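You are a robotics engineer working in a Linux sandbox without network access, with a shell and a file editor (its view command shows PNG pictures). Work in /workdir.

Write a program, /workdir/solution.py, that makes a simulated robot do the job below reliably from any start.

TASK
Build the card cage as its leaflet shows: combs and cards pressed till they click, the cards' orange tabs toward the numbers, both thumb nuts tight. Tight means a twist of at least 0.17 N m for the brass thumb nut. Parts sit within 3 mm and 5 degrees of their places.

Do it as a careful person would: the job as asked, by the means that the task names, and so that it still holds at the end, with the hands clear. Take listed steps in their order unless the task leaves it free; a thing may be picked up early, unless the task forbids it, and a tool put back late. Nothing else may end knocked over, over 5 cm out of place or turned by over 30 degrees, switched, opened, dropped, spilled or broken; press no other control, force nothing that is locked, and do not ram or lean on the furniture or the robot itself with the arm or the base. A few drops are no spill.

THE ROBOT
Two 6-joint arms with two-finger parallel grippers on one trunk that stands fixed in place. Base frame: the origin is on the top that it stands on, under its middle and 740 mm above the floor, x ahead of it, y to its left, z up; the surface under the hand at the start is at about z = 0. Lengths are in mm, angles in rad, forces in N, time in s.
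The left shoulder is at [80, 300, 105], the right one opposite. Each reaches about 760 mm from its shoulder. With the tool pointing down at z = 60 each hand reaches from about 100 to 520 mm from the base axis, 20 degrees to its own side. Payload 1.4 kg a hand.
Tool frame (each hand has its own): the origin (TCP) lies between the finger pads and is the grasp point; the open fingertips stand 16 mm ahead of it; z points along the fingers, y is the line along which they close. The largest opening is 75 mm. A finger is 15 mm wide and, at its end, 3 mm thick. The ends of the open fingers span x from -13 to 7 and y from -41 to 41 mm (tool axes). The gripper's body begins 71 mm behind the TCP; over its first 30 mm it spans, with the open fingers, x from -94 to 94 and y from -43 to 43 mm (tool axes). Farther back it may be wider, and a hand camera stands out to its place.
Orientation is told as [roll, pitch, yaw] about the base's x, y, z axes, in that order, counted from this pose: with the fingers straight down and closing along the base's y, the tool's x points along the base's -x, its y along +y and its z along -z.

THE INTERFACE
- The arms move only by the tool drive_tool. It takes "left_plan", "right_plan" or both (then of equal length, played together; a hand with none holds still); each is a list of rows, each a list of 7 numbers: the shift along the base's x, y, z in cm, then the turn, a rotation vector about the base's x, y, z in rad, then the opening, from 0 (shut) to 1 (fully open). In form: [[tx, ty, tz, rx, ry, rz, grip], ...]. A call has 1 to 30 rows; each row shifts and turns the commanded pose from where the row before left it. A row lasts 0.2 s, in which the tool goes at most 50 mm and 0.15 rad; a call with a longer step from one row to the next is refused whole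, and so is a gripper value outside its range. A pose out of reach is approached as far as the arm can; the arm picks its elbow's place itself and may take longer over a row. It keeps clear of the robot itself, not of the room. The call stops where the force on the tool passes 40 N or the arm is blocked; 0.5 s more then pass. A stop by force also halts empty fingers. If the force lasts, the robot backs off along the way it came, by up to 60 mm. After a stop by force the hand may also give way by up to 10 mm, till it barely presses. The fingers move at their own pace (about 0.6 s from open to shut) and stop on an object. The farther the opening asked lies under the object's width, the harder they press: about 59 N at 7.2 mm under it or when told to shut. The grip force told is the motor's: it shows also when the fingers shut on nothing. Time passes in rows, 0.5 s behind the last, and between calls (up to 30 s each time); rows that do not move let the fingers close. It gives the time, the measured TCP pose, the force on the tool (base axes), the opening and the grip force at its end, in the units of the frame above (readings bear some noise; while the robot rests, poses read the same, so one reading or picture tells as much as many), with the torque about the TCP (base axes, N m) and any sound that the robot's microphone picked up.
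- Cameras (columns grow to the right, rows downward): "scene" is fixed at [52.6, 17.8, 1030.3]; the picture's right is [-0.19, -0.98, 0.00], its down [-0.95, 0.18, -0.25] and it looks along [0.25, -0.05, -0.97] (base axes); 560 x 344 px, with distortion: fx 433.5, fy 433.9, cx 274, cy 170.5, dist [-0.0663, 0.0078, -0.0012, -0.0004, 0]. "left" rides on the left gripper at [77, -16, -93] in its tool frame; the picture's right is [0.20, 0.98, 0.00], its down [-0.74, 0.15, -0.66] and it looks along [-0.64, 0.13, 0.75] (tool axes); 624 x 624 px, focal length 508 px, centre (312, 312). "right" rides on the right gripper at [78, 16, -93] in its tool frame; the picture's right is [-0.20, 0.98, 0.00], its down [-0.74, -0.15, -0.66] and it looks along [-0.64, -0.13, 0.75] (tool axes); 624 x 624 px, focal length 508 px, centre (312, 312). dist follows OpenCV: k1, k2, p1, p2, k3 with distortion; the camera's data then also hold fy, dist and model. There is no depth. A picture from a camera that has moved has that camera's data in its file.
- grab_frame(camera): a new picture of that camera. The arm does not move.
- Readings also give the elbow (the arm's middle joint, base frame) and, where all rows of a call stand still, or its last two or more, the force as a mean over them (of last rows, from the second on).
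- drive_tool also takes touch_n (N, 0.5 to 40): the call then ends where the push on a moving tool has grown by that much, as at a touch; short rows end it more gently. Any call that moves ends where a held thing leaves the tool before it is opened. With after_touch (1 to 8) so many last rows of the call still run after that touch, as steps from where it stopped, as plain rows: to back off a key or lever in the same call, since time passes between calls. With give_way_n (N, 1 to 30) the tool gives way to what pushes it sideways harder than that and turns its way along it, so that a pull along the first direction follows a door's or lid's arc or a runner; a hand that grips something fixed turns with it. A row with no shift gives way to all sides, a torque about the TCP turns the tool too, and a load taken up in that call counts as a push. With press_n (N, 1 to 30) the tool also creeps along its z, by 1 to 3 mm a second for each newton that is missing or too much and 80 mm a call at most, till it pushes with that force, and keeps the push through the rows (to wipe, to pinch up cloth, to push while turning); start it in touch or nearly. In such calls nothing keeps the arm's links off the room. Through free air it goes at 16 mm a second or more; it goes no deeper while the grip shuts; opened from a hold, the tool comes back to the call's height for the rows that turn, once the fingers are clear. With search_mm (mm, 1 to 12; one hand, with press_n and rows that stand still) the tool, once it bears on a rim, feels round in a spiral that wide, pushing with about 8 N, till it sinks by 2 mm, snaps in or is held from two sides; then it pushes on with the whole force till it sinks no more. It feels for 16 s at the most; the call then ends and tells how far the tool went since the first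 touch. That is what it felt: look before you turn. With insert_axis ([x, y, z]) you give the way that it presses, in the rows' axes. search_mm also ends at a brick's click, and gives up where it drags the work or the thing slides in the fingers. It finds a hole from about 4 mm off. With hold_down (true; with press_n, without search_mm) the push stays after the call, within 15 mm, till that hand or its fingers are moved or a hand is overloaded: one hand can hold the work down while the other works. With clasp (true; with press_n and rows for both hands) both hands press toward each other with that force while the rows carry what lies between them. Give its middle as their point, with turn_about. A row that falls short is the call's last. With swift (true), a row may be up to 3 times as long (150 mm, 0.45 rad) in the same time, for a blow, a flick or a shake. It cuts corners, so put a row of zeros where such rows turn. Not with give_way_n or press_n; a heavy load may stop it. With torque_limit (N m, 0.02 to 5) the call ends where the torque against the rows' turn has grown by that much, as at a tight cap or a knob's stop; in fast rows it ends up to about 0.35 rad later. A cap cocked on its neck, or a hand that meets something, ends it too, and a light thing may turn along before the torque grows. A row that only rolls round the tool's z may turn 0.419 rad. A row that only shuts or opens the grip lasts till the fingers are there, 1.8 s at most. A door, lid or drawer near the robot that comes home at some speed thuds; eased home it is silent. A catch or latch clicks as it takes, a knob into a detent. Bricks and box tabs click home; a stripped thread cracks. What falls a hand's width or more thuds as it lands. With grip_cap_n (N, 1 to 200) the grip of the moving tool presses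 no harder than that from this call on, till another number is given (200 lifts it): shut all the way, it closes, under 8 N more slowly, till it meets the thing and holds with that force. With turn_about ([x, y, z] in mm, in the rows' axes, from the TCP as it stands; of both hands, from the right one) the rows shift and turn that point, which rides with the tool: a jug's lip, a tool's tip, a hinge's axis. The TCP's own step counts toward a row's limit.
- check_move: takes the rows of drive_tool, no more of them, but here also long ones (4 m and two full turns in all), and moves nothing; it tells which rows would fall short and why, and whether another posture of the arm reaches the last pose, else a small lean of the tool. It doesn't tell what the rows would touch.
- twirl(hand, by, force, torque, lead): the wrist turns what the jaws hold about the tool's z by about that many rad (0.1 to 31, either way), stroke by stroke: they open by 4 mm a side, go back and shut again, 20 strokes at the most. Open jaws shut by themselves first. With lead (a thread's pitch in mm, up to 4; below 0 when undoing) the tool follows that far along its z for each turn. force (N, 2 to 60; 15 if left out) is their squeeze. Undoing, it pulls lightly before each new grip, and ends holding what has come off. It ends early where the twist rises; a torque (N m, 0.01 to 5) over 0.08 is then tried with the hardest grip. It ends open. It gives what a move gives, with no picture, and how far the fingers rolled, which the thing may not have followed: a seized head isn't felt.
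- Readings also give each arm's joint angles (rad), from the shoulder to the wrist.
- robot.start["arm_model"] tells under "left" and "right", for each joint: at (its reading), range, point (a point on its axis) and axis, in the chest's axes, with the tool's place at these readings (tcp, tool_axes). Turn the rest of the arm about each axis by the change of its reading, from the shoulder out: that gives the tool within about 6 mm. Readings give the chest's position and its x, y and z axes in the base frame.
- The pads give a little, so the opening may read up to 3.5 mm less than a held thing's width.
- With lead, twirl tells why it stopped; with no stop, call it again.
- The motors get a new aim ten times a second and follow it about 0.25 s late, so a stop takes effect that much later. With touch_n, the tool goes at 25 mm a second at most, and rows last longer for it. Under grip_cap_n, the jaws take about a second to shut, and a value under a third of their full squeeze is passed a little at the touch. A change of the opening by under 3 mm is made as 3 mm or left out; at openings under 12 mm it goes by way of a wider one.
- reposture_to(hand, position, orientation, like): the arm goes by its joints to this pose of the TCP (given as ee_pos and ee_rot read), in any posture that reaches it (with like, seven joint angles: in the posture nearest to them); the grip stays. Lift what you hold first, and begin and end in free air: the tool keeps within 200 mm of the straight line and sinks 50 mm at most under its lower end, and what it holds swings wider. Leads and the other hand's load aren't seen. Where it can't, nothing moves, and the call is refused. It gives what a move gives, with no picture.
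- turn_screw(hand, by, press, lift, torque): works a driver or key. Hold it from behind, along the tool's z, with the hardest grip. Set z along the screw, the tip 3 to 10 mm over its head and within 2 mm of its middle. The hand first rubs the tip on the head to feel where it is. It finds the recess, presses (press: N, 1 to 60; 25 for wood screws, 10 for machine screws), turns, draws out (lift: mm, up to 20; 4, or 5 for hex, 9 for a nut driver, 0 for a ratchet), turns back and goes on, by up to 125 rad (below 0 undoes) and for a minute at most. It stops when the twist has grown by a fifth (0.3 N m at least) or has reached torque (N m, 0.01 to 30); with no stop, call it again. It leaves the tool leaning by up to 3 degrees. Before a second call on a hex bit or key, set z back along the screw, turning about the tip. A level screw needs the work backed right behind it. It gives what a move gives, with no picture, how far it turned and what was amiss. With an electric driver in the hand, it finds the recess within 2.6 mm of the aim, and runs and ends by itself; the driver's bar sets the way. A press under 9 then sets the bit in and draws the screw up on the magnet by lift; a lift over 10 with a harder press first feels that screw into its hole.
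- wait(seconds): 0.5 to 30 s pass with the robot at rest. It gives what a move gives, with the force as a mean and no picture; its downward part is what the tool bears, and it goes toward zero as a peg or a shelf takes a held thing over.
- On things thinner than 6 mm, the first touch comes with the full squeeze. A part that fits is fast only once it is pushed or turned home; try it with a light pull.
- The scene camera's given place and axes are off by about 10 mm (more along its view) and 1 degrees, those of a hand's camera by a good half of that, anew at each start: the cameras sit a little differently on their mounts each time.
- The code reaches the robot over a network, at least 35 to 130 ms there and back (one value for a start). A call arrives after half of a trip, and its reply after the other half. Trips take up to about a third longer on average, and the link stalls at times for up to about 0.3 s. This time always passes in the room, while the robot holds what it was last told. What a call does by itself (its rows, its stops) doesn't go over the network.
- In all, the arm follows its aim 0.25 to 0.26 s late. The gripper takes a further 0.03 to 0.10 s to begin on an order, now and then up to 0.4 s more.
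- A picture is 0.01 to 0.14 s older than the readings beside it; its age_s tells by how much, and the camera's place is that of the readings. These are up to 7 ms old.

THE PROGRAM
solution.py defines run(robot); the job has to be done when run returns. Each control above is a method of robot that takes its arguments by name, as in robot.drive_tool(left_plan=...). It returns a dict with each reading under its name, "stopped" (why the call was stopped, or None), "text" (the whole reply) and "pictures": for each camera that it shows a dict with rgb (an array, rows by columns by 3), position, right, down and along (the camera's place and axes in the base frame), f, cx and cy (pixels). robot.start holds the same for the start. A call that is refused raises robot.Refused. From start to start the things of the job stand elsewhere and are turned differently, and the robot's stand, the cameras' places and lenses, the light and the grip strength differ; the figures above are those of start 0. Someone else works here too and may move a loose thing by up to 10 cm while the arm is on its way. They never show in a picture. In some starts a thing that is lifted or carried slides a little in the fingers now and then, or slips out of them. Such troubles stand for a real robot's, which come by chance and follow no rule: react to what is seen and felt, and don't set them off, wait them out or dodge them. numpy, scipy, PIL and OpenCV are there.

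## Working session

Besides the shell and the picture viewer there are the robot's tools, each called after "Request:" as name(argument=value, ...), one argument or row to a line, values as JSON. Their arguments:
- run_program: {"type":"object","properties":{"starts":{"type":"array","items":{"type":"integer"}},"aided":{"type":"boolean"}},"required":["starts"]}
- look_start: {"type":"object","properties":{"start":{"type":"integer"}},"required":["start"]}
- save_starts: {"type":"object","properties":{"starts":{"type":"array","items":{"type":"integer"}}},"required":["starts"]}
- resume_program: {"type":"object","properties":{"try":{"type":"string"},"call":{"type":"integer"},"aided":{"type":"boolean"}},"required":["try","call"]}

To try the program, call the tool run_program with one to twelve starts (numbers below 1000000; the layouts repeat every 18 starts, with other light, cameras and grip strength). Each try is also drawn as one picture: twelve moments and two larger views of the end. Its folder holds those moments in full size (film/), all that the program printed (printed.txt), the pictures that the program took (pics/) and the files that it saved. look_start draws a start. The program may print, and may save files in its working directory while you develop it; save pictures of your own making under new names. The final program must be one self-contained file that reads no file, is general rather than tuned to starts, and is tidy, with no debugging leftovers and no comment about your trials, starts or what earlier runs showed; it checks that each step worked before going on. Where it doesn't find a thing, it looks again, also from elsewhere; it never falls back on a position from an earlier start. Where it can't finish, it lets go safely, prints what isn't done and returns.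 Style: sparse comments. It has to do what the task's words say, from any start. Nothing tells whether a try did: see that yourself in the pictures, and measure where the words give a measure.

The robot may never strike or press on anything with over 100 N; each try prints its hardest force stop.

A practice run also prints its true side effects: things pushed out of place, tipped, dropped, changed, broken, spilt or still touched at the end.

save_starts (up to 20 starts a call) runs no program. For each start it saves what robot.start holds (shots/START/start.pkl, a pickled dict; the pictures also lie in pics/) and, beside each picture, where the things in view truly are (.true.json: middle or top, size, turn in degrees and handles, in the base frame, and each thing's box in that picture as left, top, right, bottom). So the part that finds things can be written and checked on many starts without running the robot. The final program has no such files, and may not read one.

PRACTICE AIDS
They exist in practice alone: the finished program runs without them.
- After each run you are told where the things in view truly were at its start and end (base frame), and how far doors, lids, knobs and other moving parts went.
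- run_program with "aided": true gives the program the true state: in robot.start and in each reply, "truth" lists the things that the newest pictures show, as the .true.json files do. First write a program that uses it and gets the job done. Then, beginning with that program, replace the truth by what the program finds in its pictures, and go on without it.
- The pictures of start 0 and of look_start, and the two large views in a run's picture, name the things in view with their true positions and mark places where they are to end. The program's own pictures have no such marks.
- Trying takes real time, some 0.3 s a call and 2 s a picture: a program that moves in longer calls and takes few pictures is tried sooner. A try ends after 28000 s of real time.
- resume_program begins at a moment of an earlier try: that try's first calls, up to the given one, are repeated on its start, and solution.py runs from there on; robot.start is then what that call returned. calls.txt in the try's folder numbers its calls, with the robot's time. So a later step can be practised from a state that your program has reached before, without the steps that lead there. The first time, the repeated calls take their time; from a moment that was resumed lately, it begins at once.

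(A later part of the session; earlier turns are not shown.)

```bash
cd /workdir; cat dev/d3.py; cat tmp/before.txt | cut -c1-250 | head -40; ls runs | tr '\n' ' '
```

```text
"find() on logged surveys against truth"
exec(open('/workdir/dev/sv.py').read())
_r=refine; SH=[]
def refine(shape,M,*a):
    s,N=_r(shape,M,*a)
    if os.environ.get('V'): print('   ',[k for k,v in {**CARD,**globals()}.items() if v is shape][0],at(M,shape.middle).round(),at(N,shape.middle).round(),'%.2f'%s)
    SH.append((shape,s,N)); return s,N
class C: 
    scenery=Cell.scenery; add=Cell.add
for run in sys.argv[1:] or SURVEYS:
    L,views,things=survey(run); t0=time.time()
    if run>='025': views=views[11:]
    c=C(); c.cage=things[0]; c.things=[t for t in things if t.name in('cage','trunk','leaflet')]+[Thing('bench',BENCH,c.cage.M)]
    parts=[Thing(n,s,kind=k) for n,s,k,_ in STEPS]
    want=[Thing('tray',TRAY,kind=TRAYS)]+sorted(parts,key=lambda p:PLAINNESS.index(p.name))+[Thing('rest',REST,kind=RESTS) for _ in range(2)]
    missing=find(c,want,views,*patch(c)); out=[]
    off=np.median([min((p.centre-t.centre for t in things if t.shape is p.shape),key=norm) for p in parts if p.M is not None and any(t.shape is p.shape for t in things)],0)
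    for p in want:
        if p.M is None: out.append('NO '+p.name); continue
        mine=[t for t in things if t.shape is p.shape]
        if not mine: out.append('%s %s'%(p.name[:4],(p.centre-c.cage.M[:3,3])[:2].round().astype(int))); continue
        t=min(mine,key=lambda t:norm(t.centre-p.centre)); d=norm(t.centre-p.centre+off); a=np.degrees(np.arccos(np.clip(abs(p.M[:3,1]@t.M[:3,1]),0,1)))*(p.name not in('nut','pillar'))
        tilt=np.degrees(np.arccos(p.M[2,2])); tt=getattr(t,'t',{}).get('tilt',0)
        if d>6 or a>2.5 or abs(tilt-tt)>3 or p.kind is CARD_KIND and p.M[0,0]<0: out.append('%s d%.0f a%.0f t%.0f/%d'%(p.name,d,a,tilt,tt))
    out.append('low '+' '.join('%s%.2f'%(p.name[:3],s) for p in parts for sh,s,N in SH if N is p.M and s<.65))
    print(run,off.round(1),'; '.join(out),'%.0fs'%(time.time()-t0),flush=True)
023_start19 [-0.2  0.4  0.3] tray [-20 428]; rest [-205  -76]; rest [-205   95]; low  47s
024_start22 [-0.2  0.3  0.3] tray [-20 427]; NO rest; NO rest; low  44s
024_start23 [-0.1  0.4  0.4] tray [-19 427]; rest [-205  -76]; NO rest; low  47s
024_start27 [-0.1  0.   0.3] tray [-19 427]; rest [-204  -77]; rest [-204   96]; low  51s
024_start28 [-0.2  0.2 -0.3] NO tray; NO green card; rest [-68 -44]; NO rest; low yel0.60 46s
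024_start31 [-0.5  0.4 -0.6] tray [-22 429]; white card d1 a5 t1/0; NO rest; NO rest; low  41s
024_start32 [-0.1  0.   0.2] tray [-19 426]; rest [-204  -76]; rest [-107   60]; low  47s
024_start33 [-0.   0.1 -0. ] tray [-20 427]; rest [-204  -75]; rest [-205   96]; low  46s
024_start35 [ 0.  -0.   0.4] tray [-20 427]; nut d2 a0 t2/8; rest [-205  -76]; NO rest; low  50s
025_start20 [-0.5 -0.8 -0.4] tray [-11 429]; bar d1 a3 t3/3; rest [-201   99]; rest [-208 -113]; low  44s
025_start28 [-0.1 -0.9 -0.4] tray [-10 428]; rest [-122   62]; NO rest; low  45s
025_start29 [-0.3 -0.1  0.2] tray [-23 428]; bar d1 a3 t3/3; NO nut; rest [-202  -77]; rest [-237  112]; low  38s
025_start39 [-1.5 -0.5 -0. ] tray [-16 428]; NO pillar; rest [-203   97]; NO rest; low  27s
002_start0 003_start0 004_start5 005_start5 006_start0 006_start1 007_start0 008_start0 009_start0 010_start0 011_start0 012_start0 013_start0 014_start0 015_start0 016_start0 017_start0 018_start0 019_start0 020_start0 021_start0 022_start19 022_start26 023_start19 023_start21 023_start26 023_start29 024_start22 024_start23 024_start27 024_start28 024_start31 024_start32 024_start33 024_start35 025_start20 025_start28 025_start29 025_start39 026_start0 026_start1 027_start0 028_start0 029_start0 029_start1 030_start0 031_start0 032_start0 033_start11 033_start2 033_start3 033_start8 034_start2 035_start2 036_start2 037_start0 037_start1 038_start1 039_start1 
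```

```bash
cd /workdir; LIMIT=4200 ./mk dev/log.py dev/drop.py; (OMP_NUM_THREADS=1 OPENBLAS_NUM_THREADS=1 nice -n 19 python3 dev/d3.py 023_start19 024_start22 024_start23 024_start27 024_start28 024_start31 024_start32 024_start33 024_start35 025_start20 025_start28 025_start29 025_start39 > tmp/after.txt 2>&1 &)
```

```text
(no output)
```

Request:
run_program(
  starts=[4,6],
  aided=true,
)

```text
start 4: the program did not end by itself; ended at 5679 s after 2780 calls; force stops 0; side effects: none; picture: runs/040_start4/film.png
truly, at the start (base frame, mm): spacer pillar middle [303.0, -220.0, 38.0], turned -90.0 degrees; spacer pillar middle [303.0, -275.0, 38.0], turned -90.0 degrees; locking bar middle [214.0, -50.0, 13.0], turned -90.0 degrees; guide comb middle [167.0, -191.0, 6.0], turned -88.0 degrees; guide comb middle [253.0, -100.0, 18.0], turned -91.0 degrees; power card middle [418.0, -341.0, 37.0], turned -90.0 degrees; processor card middle [418.0, 129.0, 37.0], turned -90.0 degrees; memory card middle [418.0, 219.0, 37.0], turned -90.0 degrees; memory card middle [418.0, -251.0, 37.0], turned -90.0 degrees; video card middle [288.0, 139.0, 37.0], turned -90.0 degrees; sound card middle [418.0, 174.0, 37.0], turned -90.0 degrees; port card middle [418.0, -296.0, 37.0], turned -90.0 degrees; brass thumb nut middle [300.0, -20.0, 7.0], turned 102.0 degrees; brass thumb nut middle [78.0, -80.0, 7.0], turned -83.0 degrees; scrap tray middle [398.0, 365.0, 11.0], turned -90.0 degrees; steel thumb nut middle [374.0, 524.0, 76.0], turned -90.0 degrees
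truly, at the end (base frame, mm): spacer pillar middle [303.0, -220.0, 38.0], turned -90.0 degrees; spacer pillar middle [303.0, -275.0, 38.0], turned -96.0 degrees; locking bar middle [214.0, -50.0, 13.0], turned -90.0 degrees; guide comb middle [459.0, -60.0, 30.0], turned -90.0 degrees; guide comb middle [377.0, -60.0, 30.0], turned -90.0 degrees; power card middle [418.0, 24.0, 49.0], turned -90.0 degrees; processor card middle [418.0, -5.0, 49.0], turned -90.0 degrees; memory card middle [432.0, 104.0, 17.0], turned 48.0 degrees; memory card middle [418.0, -61.0, 49.0], turned -90.0 degrees; video card middle [418.0, -89.0, 49.0], turned -90.0 degrees; sound card middle [428.0, 100.0, 20.0], turned 49.0 degrees; port card middle [419.0, -296.0, 37.0], turned -90.0 degrees; brass thumb nut middle [300.0, -20.0, 7.0], turned 102.0 degrees; brass thumb nut middle [78.0, -80.0, 7.0], turned -83.0 degrees; scrap tray middle [398.0, 365.0, 11.0], turned -90.0 degrees; leaflet middle [597.0, 37.0, 133.0], turned -96.0 degrees
trying again: dropped
trying again: dropped
trying again: dropped
trying again: the red card is not home
trying again: dropped
trying again: dropped
trying again: no hold on the green card will do
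trying again: no hold on the green card will do
trying again: no hold on the green card will do
FAILED green card no hold on the green card will do
trying again: dropped
trying again: dropped
trying again: dropped

start 6: the program did not end by itself; ended at 5433 s after 2704 calls; force stops 4, the hardest at 51 N; side effects: cage pillar1 was dropped, not set down; cage pillar0 was dropped, not set down; cage comb1 was dropped, not set down; picture: runs/040_start6/film.png
truly, at the start (base frame, mm): spacer pillar middle [303.0, -220.0, 38.0], turned -90.0 degrees; spacer pillar middle [303.0, -275.0, 38.0], turned -90.0 degrees; locking bar middle [204.0, -69.0, 13.0], turned -86.0 degrees; guide comb middle [306.0, -59.0, 18.0], turned -92.0 degrees; guide comb middle [250.0, -151.0, 18.0], turned -90.0 degrees; power card middle [418.0, -341.0, 37.0], turned -90.0 degrees; processor card middle [418.0, 129.0, 37.0], turned -90.0 degrees; memory card middle [418.0, 219.0, 37.0], turned -90.0 degrees; memory card middle [418.0, -251.0, 37.0], turned -90.0 degrees; video card middle [288.0, 139.0, 37.0], turned -90.0 degrees; sound card middle [418.0, 174.0, 37.0], turned -90.0 degrees; port card middle [418.0, -296.0, 37.0], turned -90.0 degrees; brass thumb nut middle [320.0, 86.0, 7.0], turned -90.0 degrees; brass thumb nut middle [153.0, -205.0, 7.0], turned 100.0 degrees; scrap tray middle [398.0, 365.0, 11.0], turned -90.0 degrees; steel thumb nut middle [374.0, 524.0, 76.0], turned -90.0 degrees
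truly, at the end (base frame, mm): spacer pillar middle [418.0, 64.0, 46.0], turned 82.0 degrees; spacer pillar middle [455.0, -194.0, 15.0], turned 49.0 degrees; locking bar middle [204.0, -69.0, 13.0], turned -86.0 degrees; guide comb middle [377.0, -60.0, 30.0], turned -90.0 degrees; guide comb middle [459.0, -60.0, 30.0], turned 90.0 degrees; power card middle [418.0, 23.0, 49.0], turned -90.0 degrees; processor card middle [418.0, -5.0, 49.0], turned -90.0 degrees; memory card middle [608.0, 163.0, 5.0], turned -91.0 degrees; memory card middle [430.0, -235.0, 21.0], turned -90.0 degrees; video card middle [418.0, -89.0, 49.0], turned -90.0 degrees; sound card middle [418.0, -116.0, 49.0], turned -90.0 degrees; port card middle [447.0, -200.0, 39.0], turned -127.0 degrees; brass thumb nut middle [320.0, 88.0, 7.0], turned -94.0 degrees; brass thumb nut middle [153.0, -205.0, 7.0], turned 100.0 degrees; scrap tray middle [398.0, 365.0, 11.0], turned -90.0 degrees; leaflet middle [585.0, -57.0, 133.0], turned -91.0 degrees
trying again: dropped
trying again: dropped
trying again: dropped
trying again: no place for the red card
trying again: dropped
trying again: dropped
trying again: no place for the green card
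trying again: no place for the green card
trying again: no place for the green card
FAILED green card no place for the green card
trying again: dropped
trying again: no hold on the green card will do
trying again: stopped on the way: stopped in row 4 (right hand): the force on the tool passed its limit at 51 N (the readings are from after the stop); the commanded pose is now the measured one
trying again: stopped on the way: stopped in row 3 (right hand): the force on the tool passed its limit at 49 N (the readings are from after the stop); the commanded pose is now the measured one
FAILED green card no hold on the green card will do
trying again: dropped
trying again: dropped
trying again: out of reach
trying again: dropped
trying again: no place for the white card
trying again: no place for the white card
trying again: no place for the white card
FAILED white card no place for the white card
trying again: dropped
trying again: dropped
trying again: the pillar is nowhere to be seen
trying again: the pillar is nowhere to be seen
```

```bash
cd /workdir; cat tmp/after.txt | cut -c1-200; grep "DROPPED\|HUNT\|DRAG\|FAILED\|PRINT\|CHECKPOINT\|> take\|> set_down\|> examine\|> hand_over" runs/040_start4/dev.txt | cut -c1-230 | sed -n '1,130p'
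```

```text
023_start19 [-0.1  0.4  0.3] tray [-20 428]; rest [-205  -76]; rest [-205   95]; low  48s
024_start22 [-0.2  0.5  0.3] tray [-20 427]; NO rest; NO rest; low  48s
024_start23 [-0.1  0.4  0.4] tray [-19 427]; rest [-205  -76]; NO rest; low  58s
024_start27 [-0.1  0.   0.3] tray [-19 427]; rest [-204  -77]; rest [-204   96]; low  82s
024_start28 [-0.2  0.2 -0.4] NO tray; NO green card; rest [-68 -44]; NO rest; low yel0.60 49s
024_start31 [-0.5  0.4 -0.6] tray [-22 429]; white card d1 a5 t1/0; NO rest; NO rest; low  53s
024_start32 [-0.1  0.   0.2] tray [-19 426]; rest [-204  -76]; rest [-109   68]; low  59s
024_start33 [-0.   0.1 -0. ] tray [-20 427]; rest [-204  -75]; rest [-205   96]; low  54s
024_start35 [ 0.  -0.1  0.4] tray [-20 427]; nut d1 a0 t2/8; rest [-205  -76]; NO rest; low  51s
025_start20 [-0.5 -1.1 -0.4] tray [-11 429]; bar d1 a3 t3/3; rest [-201   99]; rest [-204 -152]; low  48s
025_start28 [-0.1 -0.9 -0.4] tray [-10 428]; rest [-122   62]; NO rest; low  52s
025_start29 [-0.5 -0.2  0.4] tray [-23 428]; bar d2 a3 t3/3; NO nut; rest [-202  -77]; rest [-237  111]; low  46s
025_start39 [-1.5  0.  -0. ] tray [-16 428]; NO pillar; rest [-203   97]; NO rest; low  32s
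CHECKPOINT -1 call 94 time 201.9
> take [94] t=202 real=222 comb [ 161. -191.    5.] l 0.6 G[-13 -45  18] z[1.  0.2 0. ] sp14
> hand_over [109] t=251 real=251 comb [ 162. -194.   45.]  r 1.0 G[ 0 11 35] z[ 0.   0.2 -1. ] sp20
DROPPED comb row 6 of 16 [ 245. -150.  129.]
PRINT trying again: dropped
  HUNT comb views 45 51 patch 67.0 -327.0 422.0 28.0 -> 0.92 [ 177. -173.    5.] tilt 89 truth {(183.0, -172.0, 6.0): 90} cpu 7
  HUNT comb views 45 54 patch 30.0 -321.0 325.0 -25.0 -> 0.90 [ 178. -172.    6.] tilt 89 truth {(183.0, -172.0, 6.0): 90} cpu 9
> take [136] t=318 real=316 comb [ 178. -172.    6.] r 0.9 G[ 13 -45  18] z[-1.   0.2  0. ] sp24
> hand_over [149] t=350 real=336 comb [ 180. -168.   46.]  l 1.0 G[ 0 47 35] z[ 0.  -0.3 -0.9] sp20
CHECKPOINT 0 call 191 time 408.0
> take [191] t=408 real=398 comb [248. -99.  17.] r 0.4 G[ 0 -3 35] z[ 0.   0.2 -1. ] sp24
DROPPED comb row 3 of 10 [ 227. -133.  109.]
PRINT trying again: dropped
  HUNT comb views 73 80 patch 49.0 -311.0 405.0 45.0 -> 0.93 [ 250. -124.    6.] tilt 90 truth {(459.0, -60.0, 30.0): 0, (255.0, -125.0, 6.0): 90} cpu 8
  HUNT comb views 73 83 patch 102.0 -272.0 398.0 24.0 -> 0.92 [ 250. -125.    6.] tilt 90 truth {(459.0, -60.0, 30.0): 0, (255.0, -125.0, 6.0): 90} cpu 11
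> take [236] t=489 real=477 comb [ 250. -125.    6.] r 0.8 G[-13  39  18] z[1.  0.2 0. ] sp14
> hand_over [250] t=518 real=494 comb [ 251. -123.   42.]  l 0.7 G[ 0  3 35] z[ 0.  -0.2 -1. ] sp20
CHECKPOINT 1 call 290 time 576.8
> take [290] t=577 real=559 red card [ 414. -339.   36.] r 0.3 G[-7  0 62] z[ 0.3  0.  -0.9] sp24
DROPPED red card row 6 of 16 [ 392. -224.  161.]
PRINT trying again: dropped
  HUNT red card views 102 105 patch 268.0 -348.0 516.0 -100.0 -> 0.85 [ 331. -323.    4.] tilt 90 truth {(334.0, -325.0, 4.0): 90} cpu 3
  HUNT red card views 102 108 patch 237.0 -417.0 425.0 -229.0 -> 0.88 [ 331. -323.    4.] tilt 90 truth {(334.0, -325.0, 4.0): 90} cpu 4
> take [326] t=643 real=609 red card [ 331. -323.    4.] r 2.1 G[ 10 -18  32] z[0.1 1.  0. ] sp8
> hand_over [344] t=670 real=627 red card [ 328. -323.   38.]  l 1.0 G[-24   0  62] z[ 0.6  0.  -0.8] sp20
PRINT trying again: the red card is not home
> take [398] t=736 real=701 red card [406.  26.  55.] l 0.3 G[-7  0 62] z[ 0.3  0.  -0.9] sp24
CHECKPOINT 2 call 439 time 786.1
> take [439] t=786 real=745 black card [411. 132.  36.] l 0.3 G[-7  0 62] z[ 0.3  0.  -0.9] sp24
DROPPED black card row 9 of 21 [451. 109. 297.]
PRINT trying again: dropped
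  HUNT black card views 146 149 patch 327.0 -15.0 575.0 233.0 -> 0.45 [443. 176.   8.] tilt 104 truth {(475.0, 182.0, 31.0): 16} cpu 5
  HUNT black card views 146 152 patch 349.0 82.0 537.0 270.0 -> 0.41 [439. 176.   8.] tilt 76 truth {(475.0, 182.0, 31.0): 16} cpu 8
  HUNT black card views 146 163 patch 247.0 -95.0 653.0 313.0 -> 0.42 [431. 192.  12.] tilt 84 truth {(475.0, 182.0, 31.0): 16} cpu 12
  HUNT black card views 146 166 patch 337.0 98.0 525.0 286.0 -> 0.79 [467. 185.  29.] tilt 16 truth {(475.0, 182.0, 31.0): 16} cpu 12
> take [504] t=940 real=879 black card [467. 185.  29.] l 3.5 G[ 7  0 62] z[ 0.3  0.  -0.9] sp8
CHECKPOINT 3 call 549 time 1001.3
> take [549] t=1001 real=930 green card [410. 222.  36.] l 0.3 G[-7  0 62] z[ 0.3  0.  -0.9] sp24
DROPPED green card row 12 of 23 [399. 107. 298.]
PRINT trying again: dropped
  HUNT green card views 185 188 patch 275.0 -17.0 524.0 231.0 -> 0.93 [432. 103.  18.] tilt 111 truth {(439.0, 101.0, 18.0): 111} cpu 2
  HUNT green card views 185 191 patch 338.0 9.0 526.0 197.0 -> 0.92 [432. 103.  18.] tilt 111 truth {(439.0, 101.0, 18.0): 111} cpu 4
  DRAG green card [432. 103.  18.] ('left', array([421.,  94.,  18.]), array([ 0.,  0., -1.]), [[-16, 0], [-48, 8], [-80, -8], [-112, -8], [-144, -24]]) cpu 1
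  HUNT green card views 193 197 patch 164.0 -45.0 412.0 203.0 -> 0.90 [421. 103.  17.] tilt 105 truth {(427.0, 101.0, 17.0): 106} cpu 4
  HUNT green card views 193 200 patch 327.0 9.0 515.0 197.0 -> 0.86 [421. 104.  17.] tilt 105 truth {(427.0, 101.0, 17.0): 106} cpu 5
  DRAG green card [421. 104.  17.] ('left', array([413., 102.,  20.]), array([ 0.,  0., -1.]), [[-8, -8], [-40, -8], [-72, -8], [-104, -16], [-136, -32]]) cpu 2
  HUNT green card views 202 206 patch 161.0 -52.0 409.0 196.0 -> 0.86 [420. 104.  16.] tilt 106 truth {(427.0, 101.0, 17.0): 107} cpu 5
  HUNT green card views 202 209 patch 326.0 10.0 514.0 198.0 -> 0.85 [420. 104.  16.] tilt 106 truth {(427.0, 101.0, 17.0): 107} cpu 5
  DRAG green card [420. 104.  16.] ('left', array([409., 109.,  19.]), array([ 0.,  0., -1.]), [[-8, 8], [-40, -8], [-72, -8], [-104, -24], [-136, -32]]) cpu 2
  HUNT green card views 211 215 patch 160.0 -53.0 408.0 195.0 -> 0.88 [420. 103.  17.] tilt 106 truth {(427.0, 101.0, 17.0): 106} cpu 6
  HUNT green card views 211 218 patch 326.0 9.0 514.0 197.0 -> 0.87 [420. 104.  16.] tilt 106 truth {(427.0, 101.0, 17.0): 106} cpu 5
  DRAG green card [420. 104.  16.] ('left', array([419., 107.,  22.]), array([ 0.3,  0. , -0.9]), [[-8, 8], [-40, 8], [-72, 0], [-104, -24], [-136, -32]]) cpu 2
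  HUNT green card views 220 224 patch 159.0 -51.0 407.0 197.0 -> 0.81 [421. 104.  16.] tilt 106 truth {(427.0, 101.0, 17.0): 106} cpu 5
  HUNT green card views 220 227 patch 327.0 10.0 515.0 198.0 -> 0.83 [421. 104.  17.] tilt 106 truth {(427.0, 101.0, 17.0): 106} cpu 5
  DRAG green card [421. 104.  17.] ('left', array([407.,  98.,  17.]), array([ 0.,  0., -1.]), [[-8, 8], [-40, -8], [-72, -8], [-104, -16], [-136, -32]]) cpu 2
  HUNT green card views 229 232 patch 161.0 -53.0 409.0 195.0 -> 0.85 [420. 104.  17.] tilt 106 truth {(427.0, 101.0, 17.0): 107} cpu 4
  HUNT green card views 229 235 patch 326.0 10.0 514.0 198.0 -> 0.85 [420. 104.  17.] tilt 106 truth {(427.0, 101.0, 17.0): 107} cpu 5
  DRAG green card [420. 104.  17.] ('left', array([418.,  96.,  19.]), array([ 0.,  0., -1.]), [[-8, 8], [-40, -8], [-72, -8], [-104, -16], [-136, -32]]) cpu 2
  HUNT green card views 237 241 patch 161.0 -52.0 409.0 196.0 -> 0.89 [420. 104.  16.] tilt 107 truth {(427.0, 102.0, 17.0): 107} cpu 4
  HUNT green card views 237 244 patch 326.0 10.0 514.0 198.0 -> 0.86 [420. 104.  16.] tilt 107 truth {(427.0, 102.0, 17.0): 107} cpu 4
  DRAG green card [420. 104.  16.] ('left', array([424., 101.,  21.]), array([ 0.,  0., -1.]), [[-8, 8], [-40, -8], [-72, -8], [-104, -24], [-136, -40]]) cpu 1
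  HUNT green card views 246 249 patch 161.0 -60.0 409.0 188.0 -> 0.86 [422. 105.  15.] tilt 106 truth {(427.0, 101.0, 17.0): 107} cpu 3
  HUNT green card views 246 252 patch 328.0 11.0 516.0 199.0 -> 0.86 [421. 104.  16.] tilt 107 truth {(427.0, 101.0, 17.0): 107} cpu 4
  DRAG green card [421. 104.  16.] ('left', array([420., 108.,  21.]), array([ 0.,  0., -1.]), [[-8, 0], [-40, -8], [-72, -8], [-104, -24], [-136, -40]]) cpu 2
  HUNT green card views 254 257 patch 161.0 -59.0 409.0 189.0 -> 0.87 [421. 104.  15.] tilt 106 truth {(427.0, 101.0, 16.0): 107} cpu 3
  HUNT green card views 254 260 patch 327.0 10.0 515.0 198.0 -> 0.86 [421. 104.  16.] tilt 106 truth {(427.0, 101.0, 16.0): 107} cpu 4
  DRAG green card [421. 104.  16.] ('left', array([411., 106.,  19.]), array([ 0.,  0., -1.]), [[0, -8], [-32, -16], [-64, 0]]) cpu 1
  HUNT green card views 262 265 patch 234.0 -21.0 482.0 227.0 -> 0.91 [420. 104.  17.] tilt 107 truth {(427.0, 101.0, 16.0): 107} cpu 2
  HUNT green card views 262 268 patch 326.0 10.0 514.0 198.0 -> 0.87 [420. 104.  16.] tilt 107 truth {(427.0, 101.0, 16.0): 107} cpu 4
  DRAG green card [420. 104.  16.] ('left', array([424., 100.,  21.]), array([ 0.,  0., -1.]), [[-8, 8], [-40, 8], [-72, -8], [-104, -24], [-136, -32]]) cpu 2
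  HUNT green card views 270 274 patch 161.0 -52.0 409.0 196.0 -> 0.89 [420. 104.  16.] tilt 106 truth {(427.0, 101.0, 16.0): 107} cpu 3
  HUNT green card views 270 277 patch 326.0 10.0 514.0 198.0 -> 0.85 [420. 104.  16.] tilt 107 truth {(427.0, 101.0, 16.0): 107} cpu 5
PRINT trying again: no hold on the green card will do
  DRAG green card [420. 104.  16.] ('left', array([417.,  96.,  18.]), array([ 0.,  0., -1.]), [[-8, 8], [-40, 8], [-72, -8], [-104, -32], [-136, -40]]) cpu 2
  HUNT green card views 279 282 patch 161.0 -61.0 409.0 187.0 -> 0.86 [421. 105.  15.] tilt 106 truth {(427.0, 101.0, 16.0): 107} cpu 3
  HUNT green card views 279 285 patch 327.0 11.0 515.0 199.0 -> 0.86 [421. 104.  16.] tilt 107 truth {(427.0, 101.0, 16.0): 107} cpu 4
  DRAG green card [421. 104.  16.] ('left', array([420., 107.,  21.]), array([ 0.,  0., -1.]), [[-8, 0], [-40, -8], [-72, -8], [-104, -24], [-136, -32]]) cpu 2
  HUNT green card views 287 291 patch 160.0 -53.0 408.0 195.0 -> 0.89 [421. 104.  16.] tilt 106 truth {(427.0, 101.0, 16.0): 107} cpu 5
  HUNT green card views 287 294 patch 327.0 10.0 515.0 198.0 -> 0.87 [421. 104.  16.] tilt 107 truth {(427.0, 101.0, 16.0): 107} cpu 5
  DRAG green card [421. 104.  16.] ('left', array([420., 107.,  21.]), array([ 0.,  0., -1.]), [[0, -8], [-32, -16], [-64, 0]]) cpu 1
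  HUNT green card views 296 300 patch 232.0 -21.0 481.0 227.0 -> 0.89 [421. 104.  16.] tilt 107 truth {(427.0, 101.0, 16.0): 107} cpu 4
  HUNT green card views 296 303 patch 327.0 10.0 515.0 198.0 -> 0.86 [421. 104.  16.] tilt 107 truth {(427.0, 101.0, 16.0): 107} cpu 4
  DRAG green card [421. 104.  16.] ('left', array([416., 114.,  22.]), array([ 0.,  0., -1.]), [[-8, 8], [-40, -8], [-72, -8], [-104, -24], [-136, -32]]) cpu 2
  HUNT green card views 305 310 patch 161.0 -52.0 409.0 196.0 -> 0.87 [421. 104.  16.] tilt 106 truth {(427.0, 101.0, 17.0): 107} cpu 6
  HUNT green card views 305 313 patch 327.0 10.0 515.0 198.0 -> 0.86 [420. 104.  16.] tilt 106 truth {(427.0, 101.0, 17.0): 107} cpu 5
  DRAG green card [420. 104.  16.] ('left', array([424., 100.,  21.]), array([ 0.,  0., -1.]), [[0, 0], [-32, 0], [-64, 0]]) cpu 1
  HUNT green card views 315 319 patch 231.0 -20.0 479.0 228.0 -> 0.91 [420. 104.  16.] tilt 107 truth {(427.0, 101.0, 17.0): 107} cpu 3
  HUNT green card views 315 322 patch 326.0 10.0 514.0 198.0 -> 0.89 [420. 103.  16.] tilt 107 truth {(427.0, 101.0, 17.0): 107} cpu 4
  DRAG green card [420. 103.  16.] ('left', array([417.,  95.,  18.]), array([ 0.,  0., -1.]), [[-8, 8], [-40, -8], [-72, -8], [-104, -24], [-136, -32]]) cpu 2
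  HUNT green card views 324 328 patch 160.0 -52.0 408.0 196.0 -> 0.89 [421. 103.  14.] tilt 106 truth {(427.0, 101.0, 16.0): 107} cpu 4
  HUNT green card views 324 331 patch 327.0 9.0 515.0 197.0 -> 0.87 [420. 103.  16.] tilt 107 truth {(427.0, 101.0, 16.0): 107} cpu 5
  DRAG green card [420. 103.  16.] ('left', array([417.,  96.,  18.]), array([ 0.,  0., -1.]), [[-8, 8], [-40, -8], [-72, -8], [-104, -24], [-136, -32]]) cpu 2
  HUNT green card views 333 337 patch 160.0 -52.0 408.0 196.0 -> 0.89 [420. 104.  15.] tilt 106 truth {(427.0, 101.0, 16.0): 107} cpu 4
  HUNT green card views 333 340 patch 326.0 10.0 514.0 198.0 -> 0.85 [420. 104.  16.] tilt 107 truth {(427.0, 101.0, 16.0): 107} cpu 4
  DRAG green card [420. 104.  16.] ('left', array([411., 106.,  19.]), array([ 0.,  0., -1.]), [[-8, 8], [-40, -8], [-72, -8], [-104, -16], [-136, -32]]) cpu 2
  HUNT green card views 342 345 patch 161.0 -53.0 409.0 195.0 -> 0.90 [420. 103.  17.] tilt 106 truth {(427.0, 101.0, 17.0): 107} cpu 5
  HUNT green card views 342 348 patch 326.0 9.0 514.0 197.0 -> 0.85 [420. 104.  16.] tilt 106 truth {(427.0, 101.0, 17.0): 107} cpu 5
  DRAG green card [420. 104.  16.] ('left', array([424., 100.,  21.]), array([ 0.,  0., -1.]), [[0, 0], [-32, 16], [-64, 0]]) cpu 2
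  HUNT green card views 350 354 patch 231.0 -21.0 479.0 227.0 -> 0.90 [420. 104.  16.] tilt 107 truth {(427.0, 101.0, 17.0): 107} cpu 3
  HUNT green card views 350 357 patch 326.0 10.0 514.0 198.0 -> 0.88 [421. 104.  16.] tilt 106 truth {(427.0, 101.0, 17.0): 107} cpu 4
  DRAG green card [421. 104.  16.] ('left', array([420., 107.,  22.]), array([ 0.,  0., -1.]), [[0, -8], [-32, -16], [-64, 0]]) cpu 1
  HUNT green card views 359 361 patch 232.0 -20.0 480.0 228.0 -> 0.87 [421. 104.  16.] tilt 106 truth {(427.0, 101.0, 16.0): 107} cpu 3
  HUNT green card views 359 364 patch 327.0 10.0 515.0 198.0 -> 0.84 [421. 104.  16.] tilt 107 truth {(427.0, 101.0, 16.0): 107} cpu 4
PRINT trying again: no hold on the green card will do
  DRAG green card [421. 104.  16.] ('left', array([418.,  96.,  19.]), array([ 0.,  0., -1.]), [[-8, 8], [-40, 8], [-72, -8], [-104, -24], [-136, -40]]) cpu 2
  HUNT green card views 366 370 patch 160.0 -61.0 408.0 187.0 -> 0.90 [421. 104.  16.] tilt 106 truth {(427.0, 101.0, 16.0): 107} cpu 3
  HUNT green card views 366 373 patch 327.0 10.0 515.0 198.0 -> 0.87 [420. 104.  16.] tilt 107 truth {(427.0, 101.0, 16.0): 107} cpu 4
  DRAG green card [420. 104.  16.] ('left', array([418.,  97.,  18.]), array([ 0.,  0., -1.]), [[-8, 8], [-40, -8], [-72, -8], [-104, -24], [-136, -40]]) cpu 2
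  HUNT green card views 375 378 patch 160.0 -60.0 408.0 188.0 -> 0.87 [420. 104.  16.] tilt 107 truth {(427.0, 101.0, 16.0): 107} cpu 4
  HUNT green card views 375 381 patch 326.0 10.0 514.0 198.0 -> 0.87 [421. 104.  17.] tilt 107 truth {(427.0, 101.0, 16.0): 107} cpu 4
  DRAG green card [421. 104.  17.] ('left', array([414., 103.,  19.]), array([ 0.,  0., -1.]), [[-8, 8], [-40, -8], [-72, -8], [-104, -24], [-136, -40]]) cpu 2
  HUNT green card views 383 386 patch 160.0 -60.0 408.0 188.0 -> 0.87 [420. 104.  16.] tilt 107 truth {(427.0, 101.0, 16.0): 107} cpu 3
  HUNT green card views 383 389 patch 326.0 10.0 515.0 198.0 -> 0.86 [421. 104.  16.] tilt 107 truth {(427.0, 101.0, 16.0): 107} cpu 5
  DRAG green card [421. 104.  16.] ('left', array([424., 100.,  21.]), array([ 0.,  0., -1.]), [[-8, 8], [-40, -8], [-72, -8], [-104, -32], [-136, -40]]) cpu 2
  HUNT green card views 391 394 patch 160.0 -60.0 408.0 188.0 -> 0.87 [421. 104.  15.] tilt 106 truth {(427.0, 101.0, 16.0): 107} cpu 3
  HUNT green card views 391 397 patch 327.0 10.0 515.0 198.0 -> 0.86 [421. 104.  16.] tilt 107 truth {(427.0, 101.0, 16.0): 107} cpu 4
  DRAG green card [421. 104.  16.] ('left', array([414., 103.,  19.]), array([ 0.,  0., -1.]), [[0, 0], [-32, -8], [-64, 0]]) cpu 1
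  HUNT green card views 399 402 patch 233.0 -20.0 481.0 228.0 -> 0.89 [420. 104.  17.] tilt 107 truth {(427.0, 101.0, 16.0): 107} cpu 3
  HUNT green card views 399 405 patch 326.0 10.0 514.0 198.0 -> 0.86 [421. 104.  17.] tilt 107 truth {(427.0, 101.0, 16.0): 107} cpu 4
  DRAG green card [421. 104.  17.] ('left', array([420., 107.,  22.]), array([ 0.,  0., -1.]), [[-8, 8], [-40, -8], [-72, -8], [-104, -24], [-136, -40]]) cpu 2
  HUNT green card views 407 411 patch 160.0 -60.0 408.0 188.0 -> 0.88 [421. 104.  16.] tilt 107 truth {(427.0, 101.0, 16.0): 107} cpu 4
  HUNT green card views 407 414 patch 327.0 10.0 515.0 198.0 -> 0.86 [421. 104.  16.] tilt 107 truth {(427.0, 101.0, 16.0): 107} cpu 4
  DRAG green card [421. 104.  16.] ('left', array([422.,  89.,  18.]), array([ 0.,  0., -1.]), [[0, 0], [-32, 0], [-64, 0]]) cpu 1
  HUNT green card views 416 419 patch 233.0 -21.0 481.0 227.0 -> 0.87 [422. 104.  15.] tilt 108 truth {(428.0, 102.0, 16.0): 108} cpu 3
  HUNT green card views 416 422 patch 328.0 10.0 516.0 198.0 -> 0.87 [421. 104.  16.] tilt 108 truth {(428.0, 102.0, 16.0): 108} cpu 4
  DRAG green card [421. 104.  16.] ('left', array([412., 107.,  19.]), array([ 0.,  0., -1.]), [[-16, -8], [-48, 0], [-72, -8], [-104, -24], [-136, -40]]) cpu 2
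  HUNT green card views 424 428 patch 162.0 -60.0 410.0 188.0 -> 0.86 [421. 104.  16.] tilt 107 truth {(427.0, 101.0, 16.0): 108} cpu 4
  HUNT green card views 424 431 patch 327.0 10.0 515.0 198.0 -> 0.86 [421. 104.  16.] tilt 107 truth {(427.0, 101.0, 16.0): 108} cpu 5
  DRAG green card [421. 104.  16.] ('left', array([427., 111.,  24.]), array([ 0.,  0., -1.]), [[-8, 8], [-40, -8], [-72, -8], [-104, -32], [-136, -48]]) cpu 2
  HUNT green card views 433 436 patch 161.0 -69.0 409.0 179.0 -> 0.80 [421. 104.  16.] tilt 107 truth {(427.0, 101.0, 16.0): 107} cpu 4
```

```bash
cd /workdir; cat dev/pv.py; grep "DROPPED\|HUNT\|DRAG\|FAILED\|PRINT\|CHECKPOINT\|> take\|> set_down\|> examine\|> hand_over" runs/040_start6/dev.txt | cut -c1-200 | sed 's/patch.*->/->/; s/array//g' | awk '/HUNT|DRAG/{n++; if(n>5) next} /DROPPED|PRINT|> take/{n=0} {print}' | sed -n '8,100p'
```

```text
"pv.py RUN cols size idx[:zoom].. : logged pictures with the outline of the part in work (green found / magenta not)"
exec(open('/workdir/dev/sv.py').read())
def scene(e):
    cage=CAGE
    for x in (PIN_X,-PIN_X)[:e.get('combs',0)]: cage=cage.joined(COMB,T(p=[x,0,0]))
    return [(cage if n=='CAGE' else shape_of(n),M,w) for n,M,w in e['things']]
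def shot(e,zoom=0,all_=False):
    v=view_of(e); S=scene(e); sc=3 if zoom else 2
    im=cv2.resize(np.clip(v.rgb[:,:,::-1]*135,0,255).astype(np.uint8),None,fx=sc,fy=sc,interpolation=cv2.INTER_CUBIC); c=None
    for k,(s,M,w) in enumerate(S):
        if w or all_ and len(s.P):
            f=Fit(s,M,spread(.01,1e-4),[v],[(a,b) for j,(a,b,_) in enumerate(S) if j!=k],(3,))
            if w: c=v.project(at(M,s.middle)); print(f.found,f.count,end='; ')
            if id(v) in f.trace:
                V,N,r,ww,P=f.trace[id(v)]
                for u,x in zip(V,ww): cv2.circle(im,tuple(np.rint((u+.5)*sc-.5).astype(int)),2,(0,255,0) if x>.5 else (255,0,255),-1)
    if zoom and c is not None: im=cv2.getRectSubPix(im,(zoom*sc,zoom*sc),tuple(np.clip(c,zoom/2,624-zoom/2)*sc))
    return np.ascontiguousarray(im[::-1,::-1])
if sys.argv[0].endswith('pv.py'):
    L=log(sys.argv[1]); A=[a.rstrip('a').split(':')+[0] for a in sys.argv[4:]]
    tile([shot(L[int(a[0])],int(a[1]),s.endswith('a')) for a,s in zip(A,sys.argv[4:])],int(sys.argv[2]),int(sys.argv[3]),labels=sys.argv[4:])
> hand_over [143] t=313 real=323 comb [ 348. -203.   46.]  l 1.3 G[  0 -24  35] z[ 0.   0.6 -0.8] sp20
CHECKPOINT 0 call 181 time 364.9
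> take [181] t=365 real=376 comb [306. -55.  17.] l 0.3 G[ 0  3 35] z[ 0.  -0.2 -1. ] sp24
DROPPED comb row 1 of 7 [302. -48.  75.]
PRINT trying again: dropped
  HUNT comb views 73 81 -> 0.93 [295. -41.  18.] tilt 0 truth {(295.0, -44.0, 18.0): 0, (459.0, -60.0, 30.0): 0} cpu 8
  HUNT comb views 73 84 -> 0.94 [295. -41.  17.] tilt 0 truth {(295.0, -44.0, 18.0): 0, (459.0, -60.0, 30.0): 0} cpu 9
> take [229] t=446 real=455 comb [295. -41.  17.] l 0.3 G[ 0  3 35] z[ 0.  -0.2 -1. ] sp24
CHECKPOINT 1 call 264 time 500.6
> take [264] t=501 real=503 red card [ 421. -337.   36.] r 0.3 G[-7  0 62] z[ 0.3  0.  -0.9] sp24
DROPPED red card row 7 of 16 [ 407. -185.  170.]
PRINT trying again: dropped
  HUNT red card views 99 102 -> 0.76 [ 471. -177.    3.] tilt 90 truth {(459.0, -189.0, 26.0): 90} cpu 5
  HUNT red card views 99 105 -> 0.91 [ 460. -183.   26.] tilt 90 truth {(459.0, -189.0, 26.0): 90} cpu 5
  DRAG red card [ 460. -183.   26.] ('right', ([ 488., -160.,   49.]), ([ 0.3, -0. , -1. ]), [[-16, -8], [-48, -8], [-80, -8], [-112, 0], [-144, 16], [-168, 48]]) cpu 1
  HUNT red card views 107 111 -> 0.53 [ 433. -191.   22.] tilt 105 truth {(452.0, -199.0, 14.0): 90} cpu 5
  HUNT red card views 107 114 -> 0.82 [ 454. -193.   14.] tilt 90 truth {(452.0, -199.0, 14.0): 90} cpu 5
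> set_down [404] t=789 real=729 red card [ 454. -194.   15.] 
PRINT trying again: no place for the red card
  DRAG red card [ 454. -194.   15.] ('right', ([ 441., -162.,   26.]), ([ 0.,  0., -1.]), [[-16, 16]]) cpu 1
  HUNT red card views 132 134 -> 0.85 [ 454. -194.   15.] tilt 88 truth {(452.0, -199.0, 14.0): 87} cpu 4
  HUNT red card views 132 137 -> 0.84 [ 454. -194.   15.] tilt 88 truth {(452.0, -199.0, 14.0): 87} cpu 5
> take [435] t=859 real=782 red card [ 454. -194.   15.] r 4.2 G[-39 -12  35] z[0.1 1.  0. ] sp8
> hand_over [450] t=886 real=800 red card [ 455. -194.   51.]  l 0.6 G[-5  0 62] z[ 0.2  0.  -1. ] sp20
CHECKPOINT 2 call 496 time 951.0
> take [496] t=951 real=866 black card [416. 134.  36.] l 0.3 G[-7  0 62] z[ 0.3  0.  -0.9] sp24
DROPPED black card row 18 of 23 [386. -29. 221.]
PRINT trying again: dropped
  HUNT black card views 158 162 -> 0.49 [435.   9.  42.] tilt 111 truth {(425.0, 8.0, 61.0): 123} cpu 6
  HUNT black card views 158 165 -> 0.74 [424.  14.  60.] tilt 123 truth {(425.0, 8.0, 61.0): 123} cpu 8
> take [536] t=1038 real=933 black card [424.  14.  60.] l 3.7 G[-22   0  -5] z[0.1 0.  1. ] sp24 skew 0.00 4
> hand_over [547] t=1061 real=948 black card [422.  15.  97.]  r 0.6 G[-7  0 62] z[ 0.3  0.  -0.9] sp20
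CHECKPOINT 3 call 593 time 1123.4
> take [593] t=1123 real=1008 green card [414. 226.  36.] l 0.3 G[-7  0 62] z[ 0.3  0.  -0.9] sp24
DROPPED green card row 4 of 25 [451. 195. 201.]
PRINT trying again: dropped
  HUNT green card views 187 189 -> 0.93 [591. 169.  12.] tilt 98 truth {(608.0, 163.0, 5.0): 97} cpu 3
  HUNT green card views 187 192 -> 0.93 [605. 170.   2.] tilt 98 truth {(608.0, 163.0, 5.0): 97} cpu 4
  DRAG green card [605. 170.   2.] None cpu 1
> set_down [624] t=1177 real=1051 green card [605. 170.   2.] 
PRINT trying again: no place for the green card
  DRAG green card [605. 170.   2.] None cpu 1
> set_down [624] t=1177 real=1053 green card [605. 170.   2.] 
PRINT trying again: no place for the green card
  DRAG green card [605. 170.   2.] None cpu 0
> set_down [624] t=1177 real=1054 green card [605. 170.   2.] 
PRINT trying again: no place for the green card
  DRAG green card [605. 170.   2.] None cpu 0
> set_down [624] t=1177 real=1055 green card [605. 170.   2.] 
FAILED green card no place for the green card
> take [624] t=1177 real=1055 green card [ 421. -247.   36.] r 0.3 G[-7  0 62] z[ 0.3  0.  -0.9] sp24
DROPPED green card row 10 of 19 [ 445. -227.  328.]
PRINT trying again: dropped
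  HUNT green card views 196 198 -> 0.94 [ 450. -253.   28.] tilt 89 truth {(447.0, -258.0, 29.0): 89} cpu 3
  HUNT green card views 196 201 -> 0.87 [ 450. -252.   28.] tilt 89 truth {(447.0, -258.0, 29.0): 89} cpu 5
  DRAG green card [ 450. -252.   28.] ('right', ([ 448., -268.,   32.]), ([ 0.3,  0. , -0.9]), [[0, 0], [0, 32], [-24, 56], [-56, 56], [-88, 32]]) cpu 1
  HUNT green card views 203 206 -> 0.93 [ 441. -225.   18.] tilt 62 truth {(438.0, -231.0, 18.0): 62} cpu 3
  HUNT green card views 203 209 -> 0.94 [ 441. -225.   18.] tilt 62 truth {(438.0, -231.0, 18.0): 62} cpu 4
PRINT trying again: no hold on the green card will do
  DRAG green card [ 434. -226.   17.] ('right', ([ 427., -214.,   14.]), ([ 0.,  0., -1.]), [[0, 0], [-32, 0]]) cpu 1
  HUNT green card views 283 285 -> 0.95 [ 433. -226.   18.] tilt 64 truth {(431.0, -231.0, 17.0): 64} cpu 2
  HUNT green card views 283 288 -> 0.92 [ 434. -226.   17.] tilt 64 truth {(431.0, -231.0, 17.0): 64} cpu 3
  DRAG green card [ 434. -226.   17.] ('right', ([ 434., -217.,   18.]), ([ 0.,  0., -1.]), [[-8, 0], [-40, 0], [-72, 8]]) cpu 1
  HUNT green card views 290 292 -> 0.96 [ 434. -226.   16.] tilt 63 truth {(431.0, -232.0, 18.0): 63} cpu 2
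PRINT trying again: stopped on the way: stopped in row 4 (right hand): the force on the tool passed its limit at 51 N (the readings are from after the stop); the commanded pose is now the measured one
  DRAG green card [ 434. -226.   17.] ('right', ([ 435., -233.,   25.]), ([ 0.2, -0.2, -0.9]), [[-8, 0], [-40, 0], [-72, 8]]) cpu 1
  HUNT green card views 297 301 -> 0.94 [ 433. -224.   17.] tilt 68 truth {(430.0, -229.0, 17.0): 68} cpu 3
  HUNT green card views 297 304 -> 0.90 [ 433. -224.   17.] tilt 68 truth {(430.0, -229.0, 17.0): 68} cpu 4
  DRAG green card [ 433. -224.   17.] ('right', ([ 426., -212.,   16.]), ([ 0.,  0., -1.]), [[-24, -8], [-56, -8]]) cpu 1
  HUNT green card views 306 309 -> 0.95 [ 433. -226.   17.] tilt 64 truth {(431.0, -231.0, 17.0): 64} cpu 3
PRINT trying again: stopped on the way: stopped in row 3 (right hand): the force on the tool passed its limit at 49 N (the readings are from after the stop); the commanded pose is now the measured one
  DRAG green card [ 434. -227.   17.] ('right', ([ 428., -232.,   23.]), ([ 0.2,  0.2, -0.9]), [[-24, 8]]) cpu 1
  HUNT green card views 371 374 -> 0.95 [ 433. -225.   17.] tilt 65 truth {(431.0, -231.0, 17.0): 65} cpu 3
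  HUNT green card views 371 377 -> 0.93 [ 433. -225.   17.] tilt 65 truth {(431.0, -231.0, 17.0): 65} cpu 4
  DRAG green card [ 433. -225.   17.] ('right', ([ 431., -223.,   20.]), ([ 0.,  0., -1.]), [[-8, 0], [-40, 0], [-72, 8]]) cpu 1
  HUNT green card views 379 382 -> 0.95 [ 433. -225.   17.] tilt 65 truth {(431.0, -231.0, 17.0): 65} cpu 2
FAILED green card no hold on the green card will do
> take [1711] t=3373 real=2533 blue card [286. 142.  37.] l 0.5 G[-10   0  62] z[ 0.5  0.  -0.9] sp24
DROPPED blue card row 6 of 12 [352.  39. 158.]
PRINT trying again: dropped
  HUNT blue card views 451 454 -> 0.91 [318.  37.   5.] tilt 89 truth {(319.0, 34.0, 4.0): 90} cpu 2
  HUNT blue card views 451 457 -> 0.85 [317.  37.   5.] tilt 89 truth {(319.0, 34.0, 4.0): 90} cpu 3
> take [1747] t=3435 real=2572 blue card [317.  37.   5.] l 1.4 G[-37  17  35] z[ 0. -1.  0.] sp14
> hand_over [1761] t=3455 real=2583 blue card [317.  37.  43.]  r 0.8 G[21  0 62] z[ 0.3  0.  -0.9] sp20
CHECKPOINT 6 call 1837 time 3551.7
> take [1837] t=3552 real=2659 yellow card [415. 180.  37.] l 0.7 G[-12   0  62] z[ 0.6  0.  -0.8] sp24
DROPPED yellow card row 9 of 20 [393.   5. 314.]
PRINT trying again: dropped
  HUNT yellow card views 483 487 -> 0.55 [411.   8.  69.] tilt 120 truth {(407.0, 3.0, 71.0): 60} cpu 5
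  HUNT yellow card views 483 490 -> 0.53 [410.  10.  77.] tilt 118 truth {(407.0, 3.0, 71.0): 60} cpu 7
  HUNT yellow card views 483 499 -> 0.53 [411.  10.  75.] tilt 118 truth {(407.0, 3.0, 71.0): 60} cpu 10
  HUNT yellow card views 483 502 -> 0.53 [410.   8.  70.] tilt 119 truth {(407.0, 3.0, 71.0): 60} cpu 11
  HUNT yellow card views 483 520 -> 0.53 [410.   9.  73.] tilt 118 truth {(407.0, 3.0, 71.0): 60} cpu 18
```

```bash
cd /workdir; python3 dev/pv.py 040_start4 3 500 189 190 191 198 199 200
```

```text
(no output)
```

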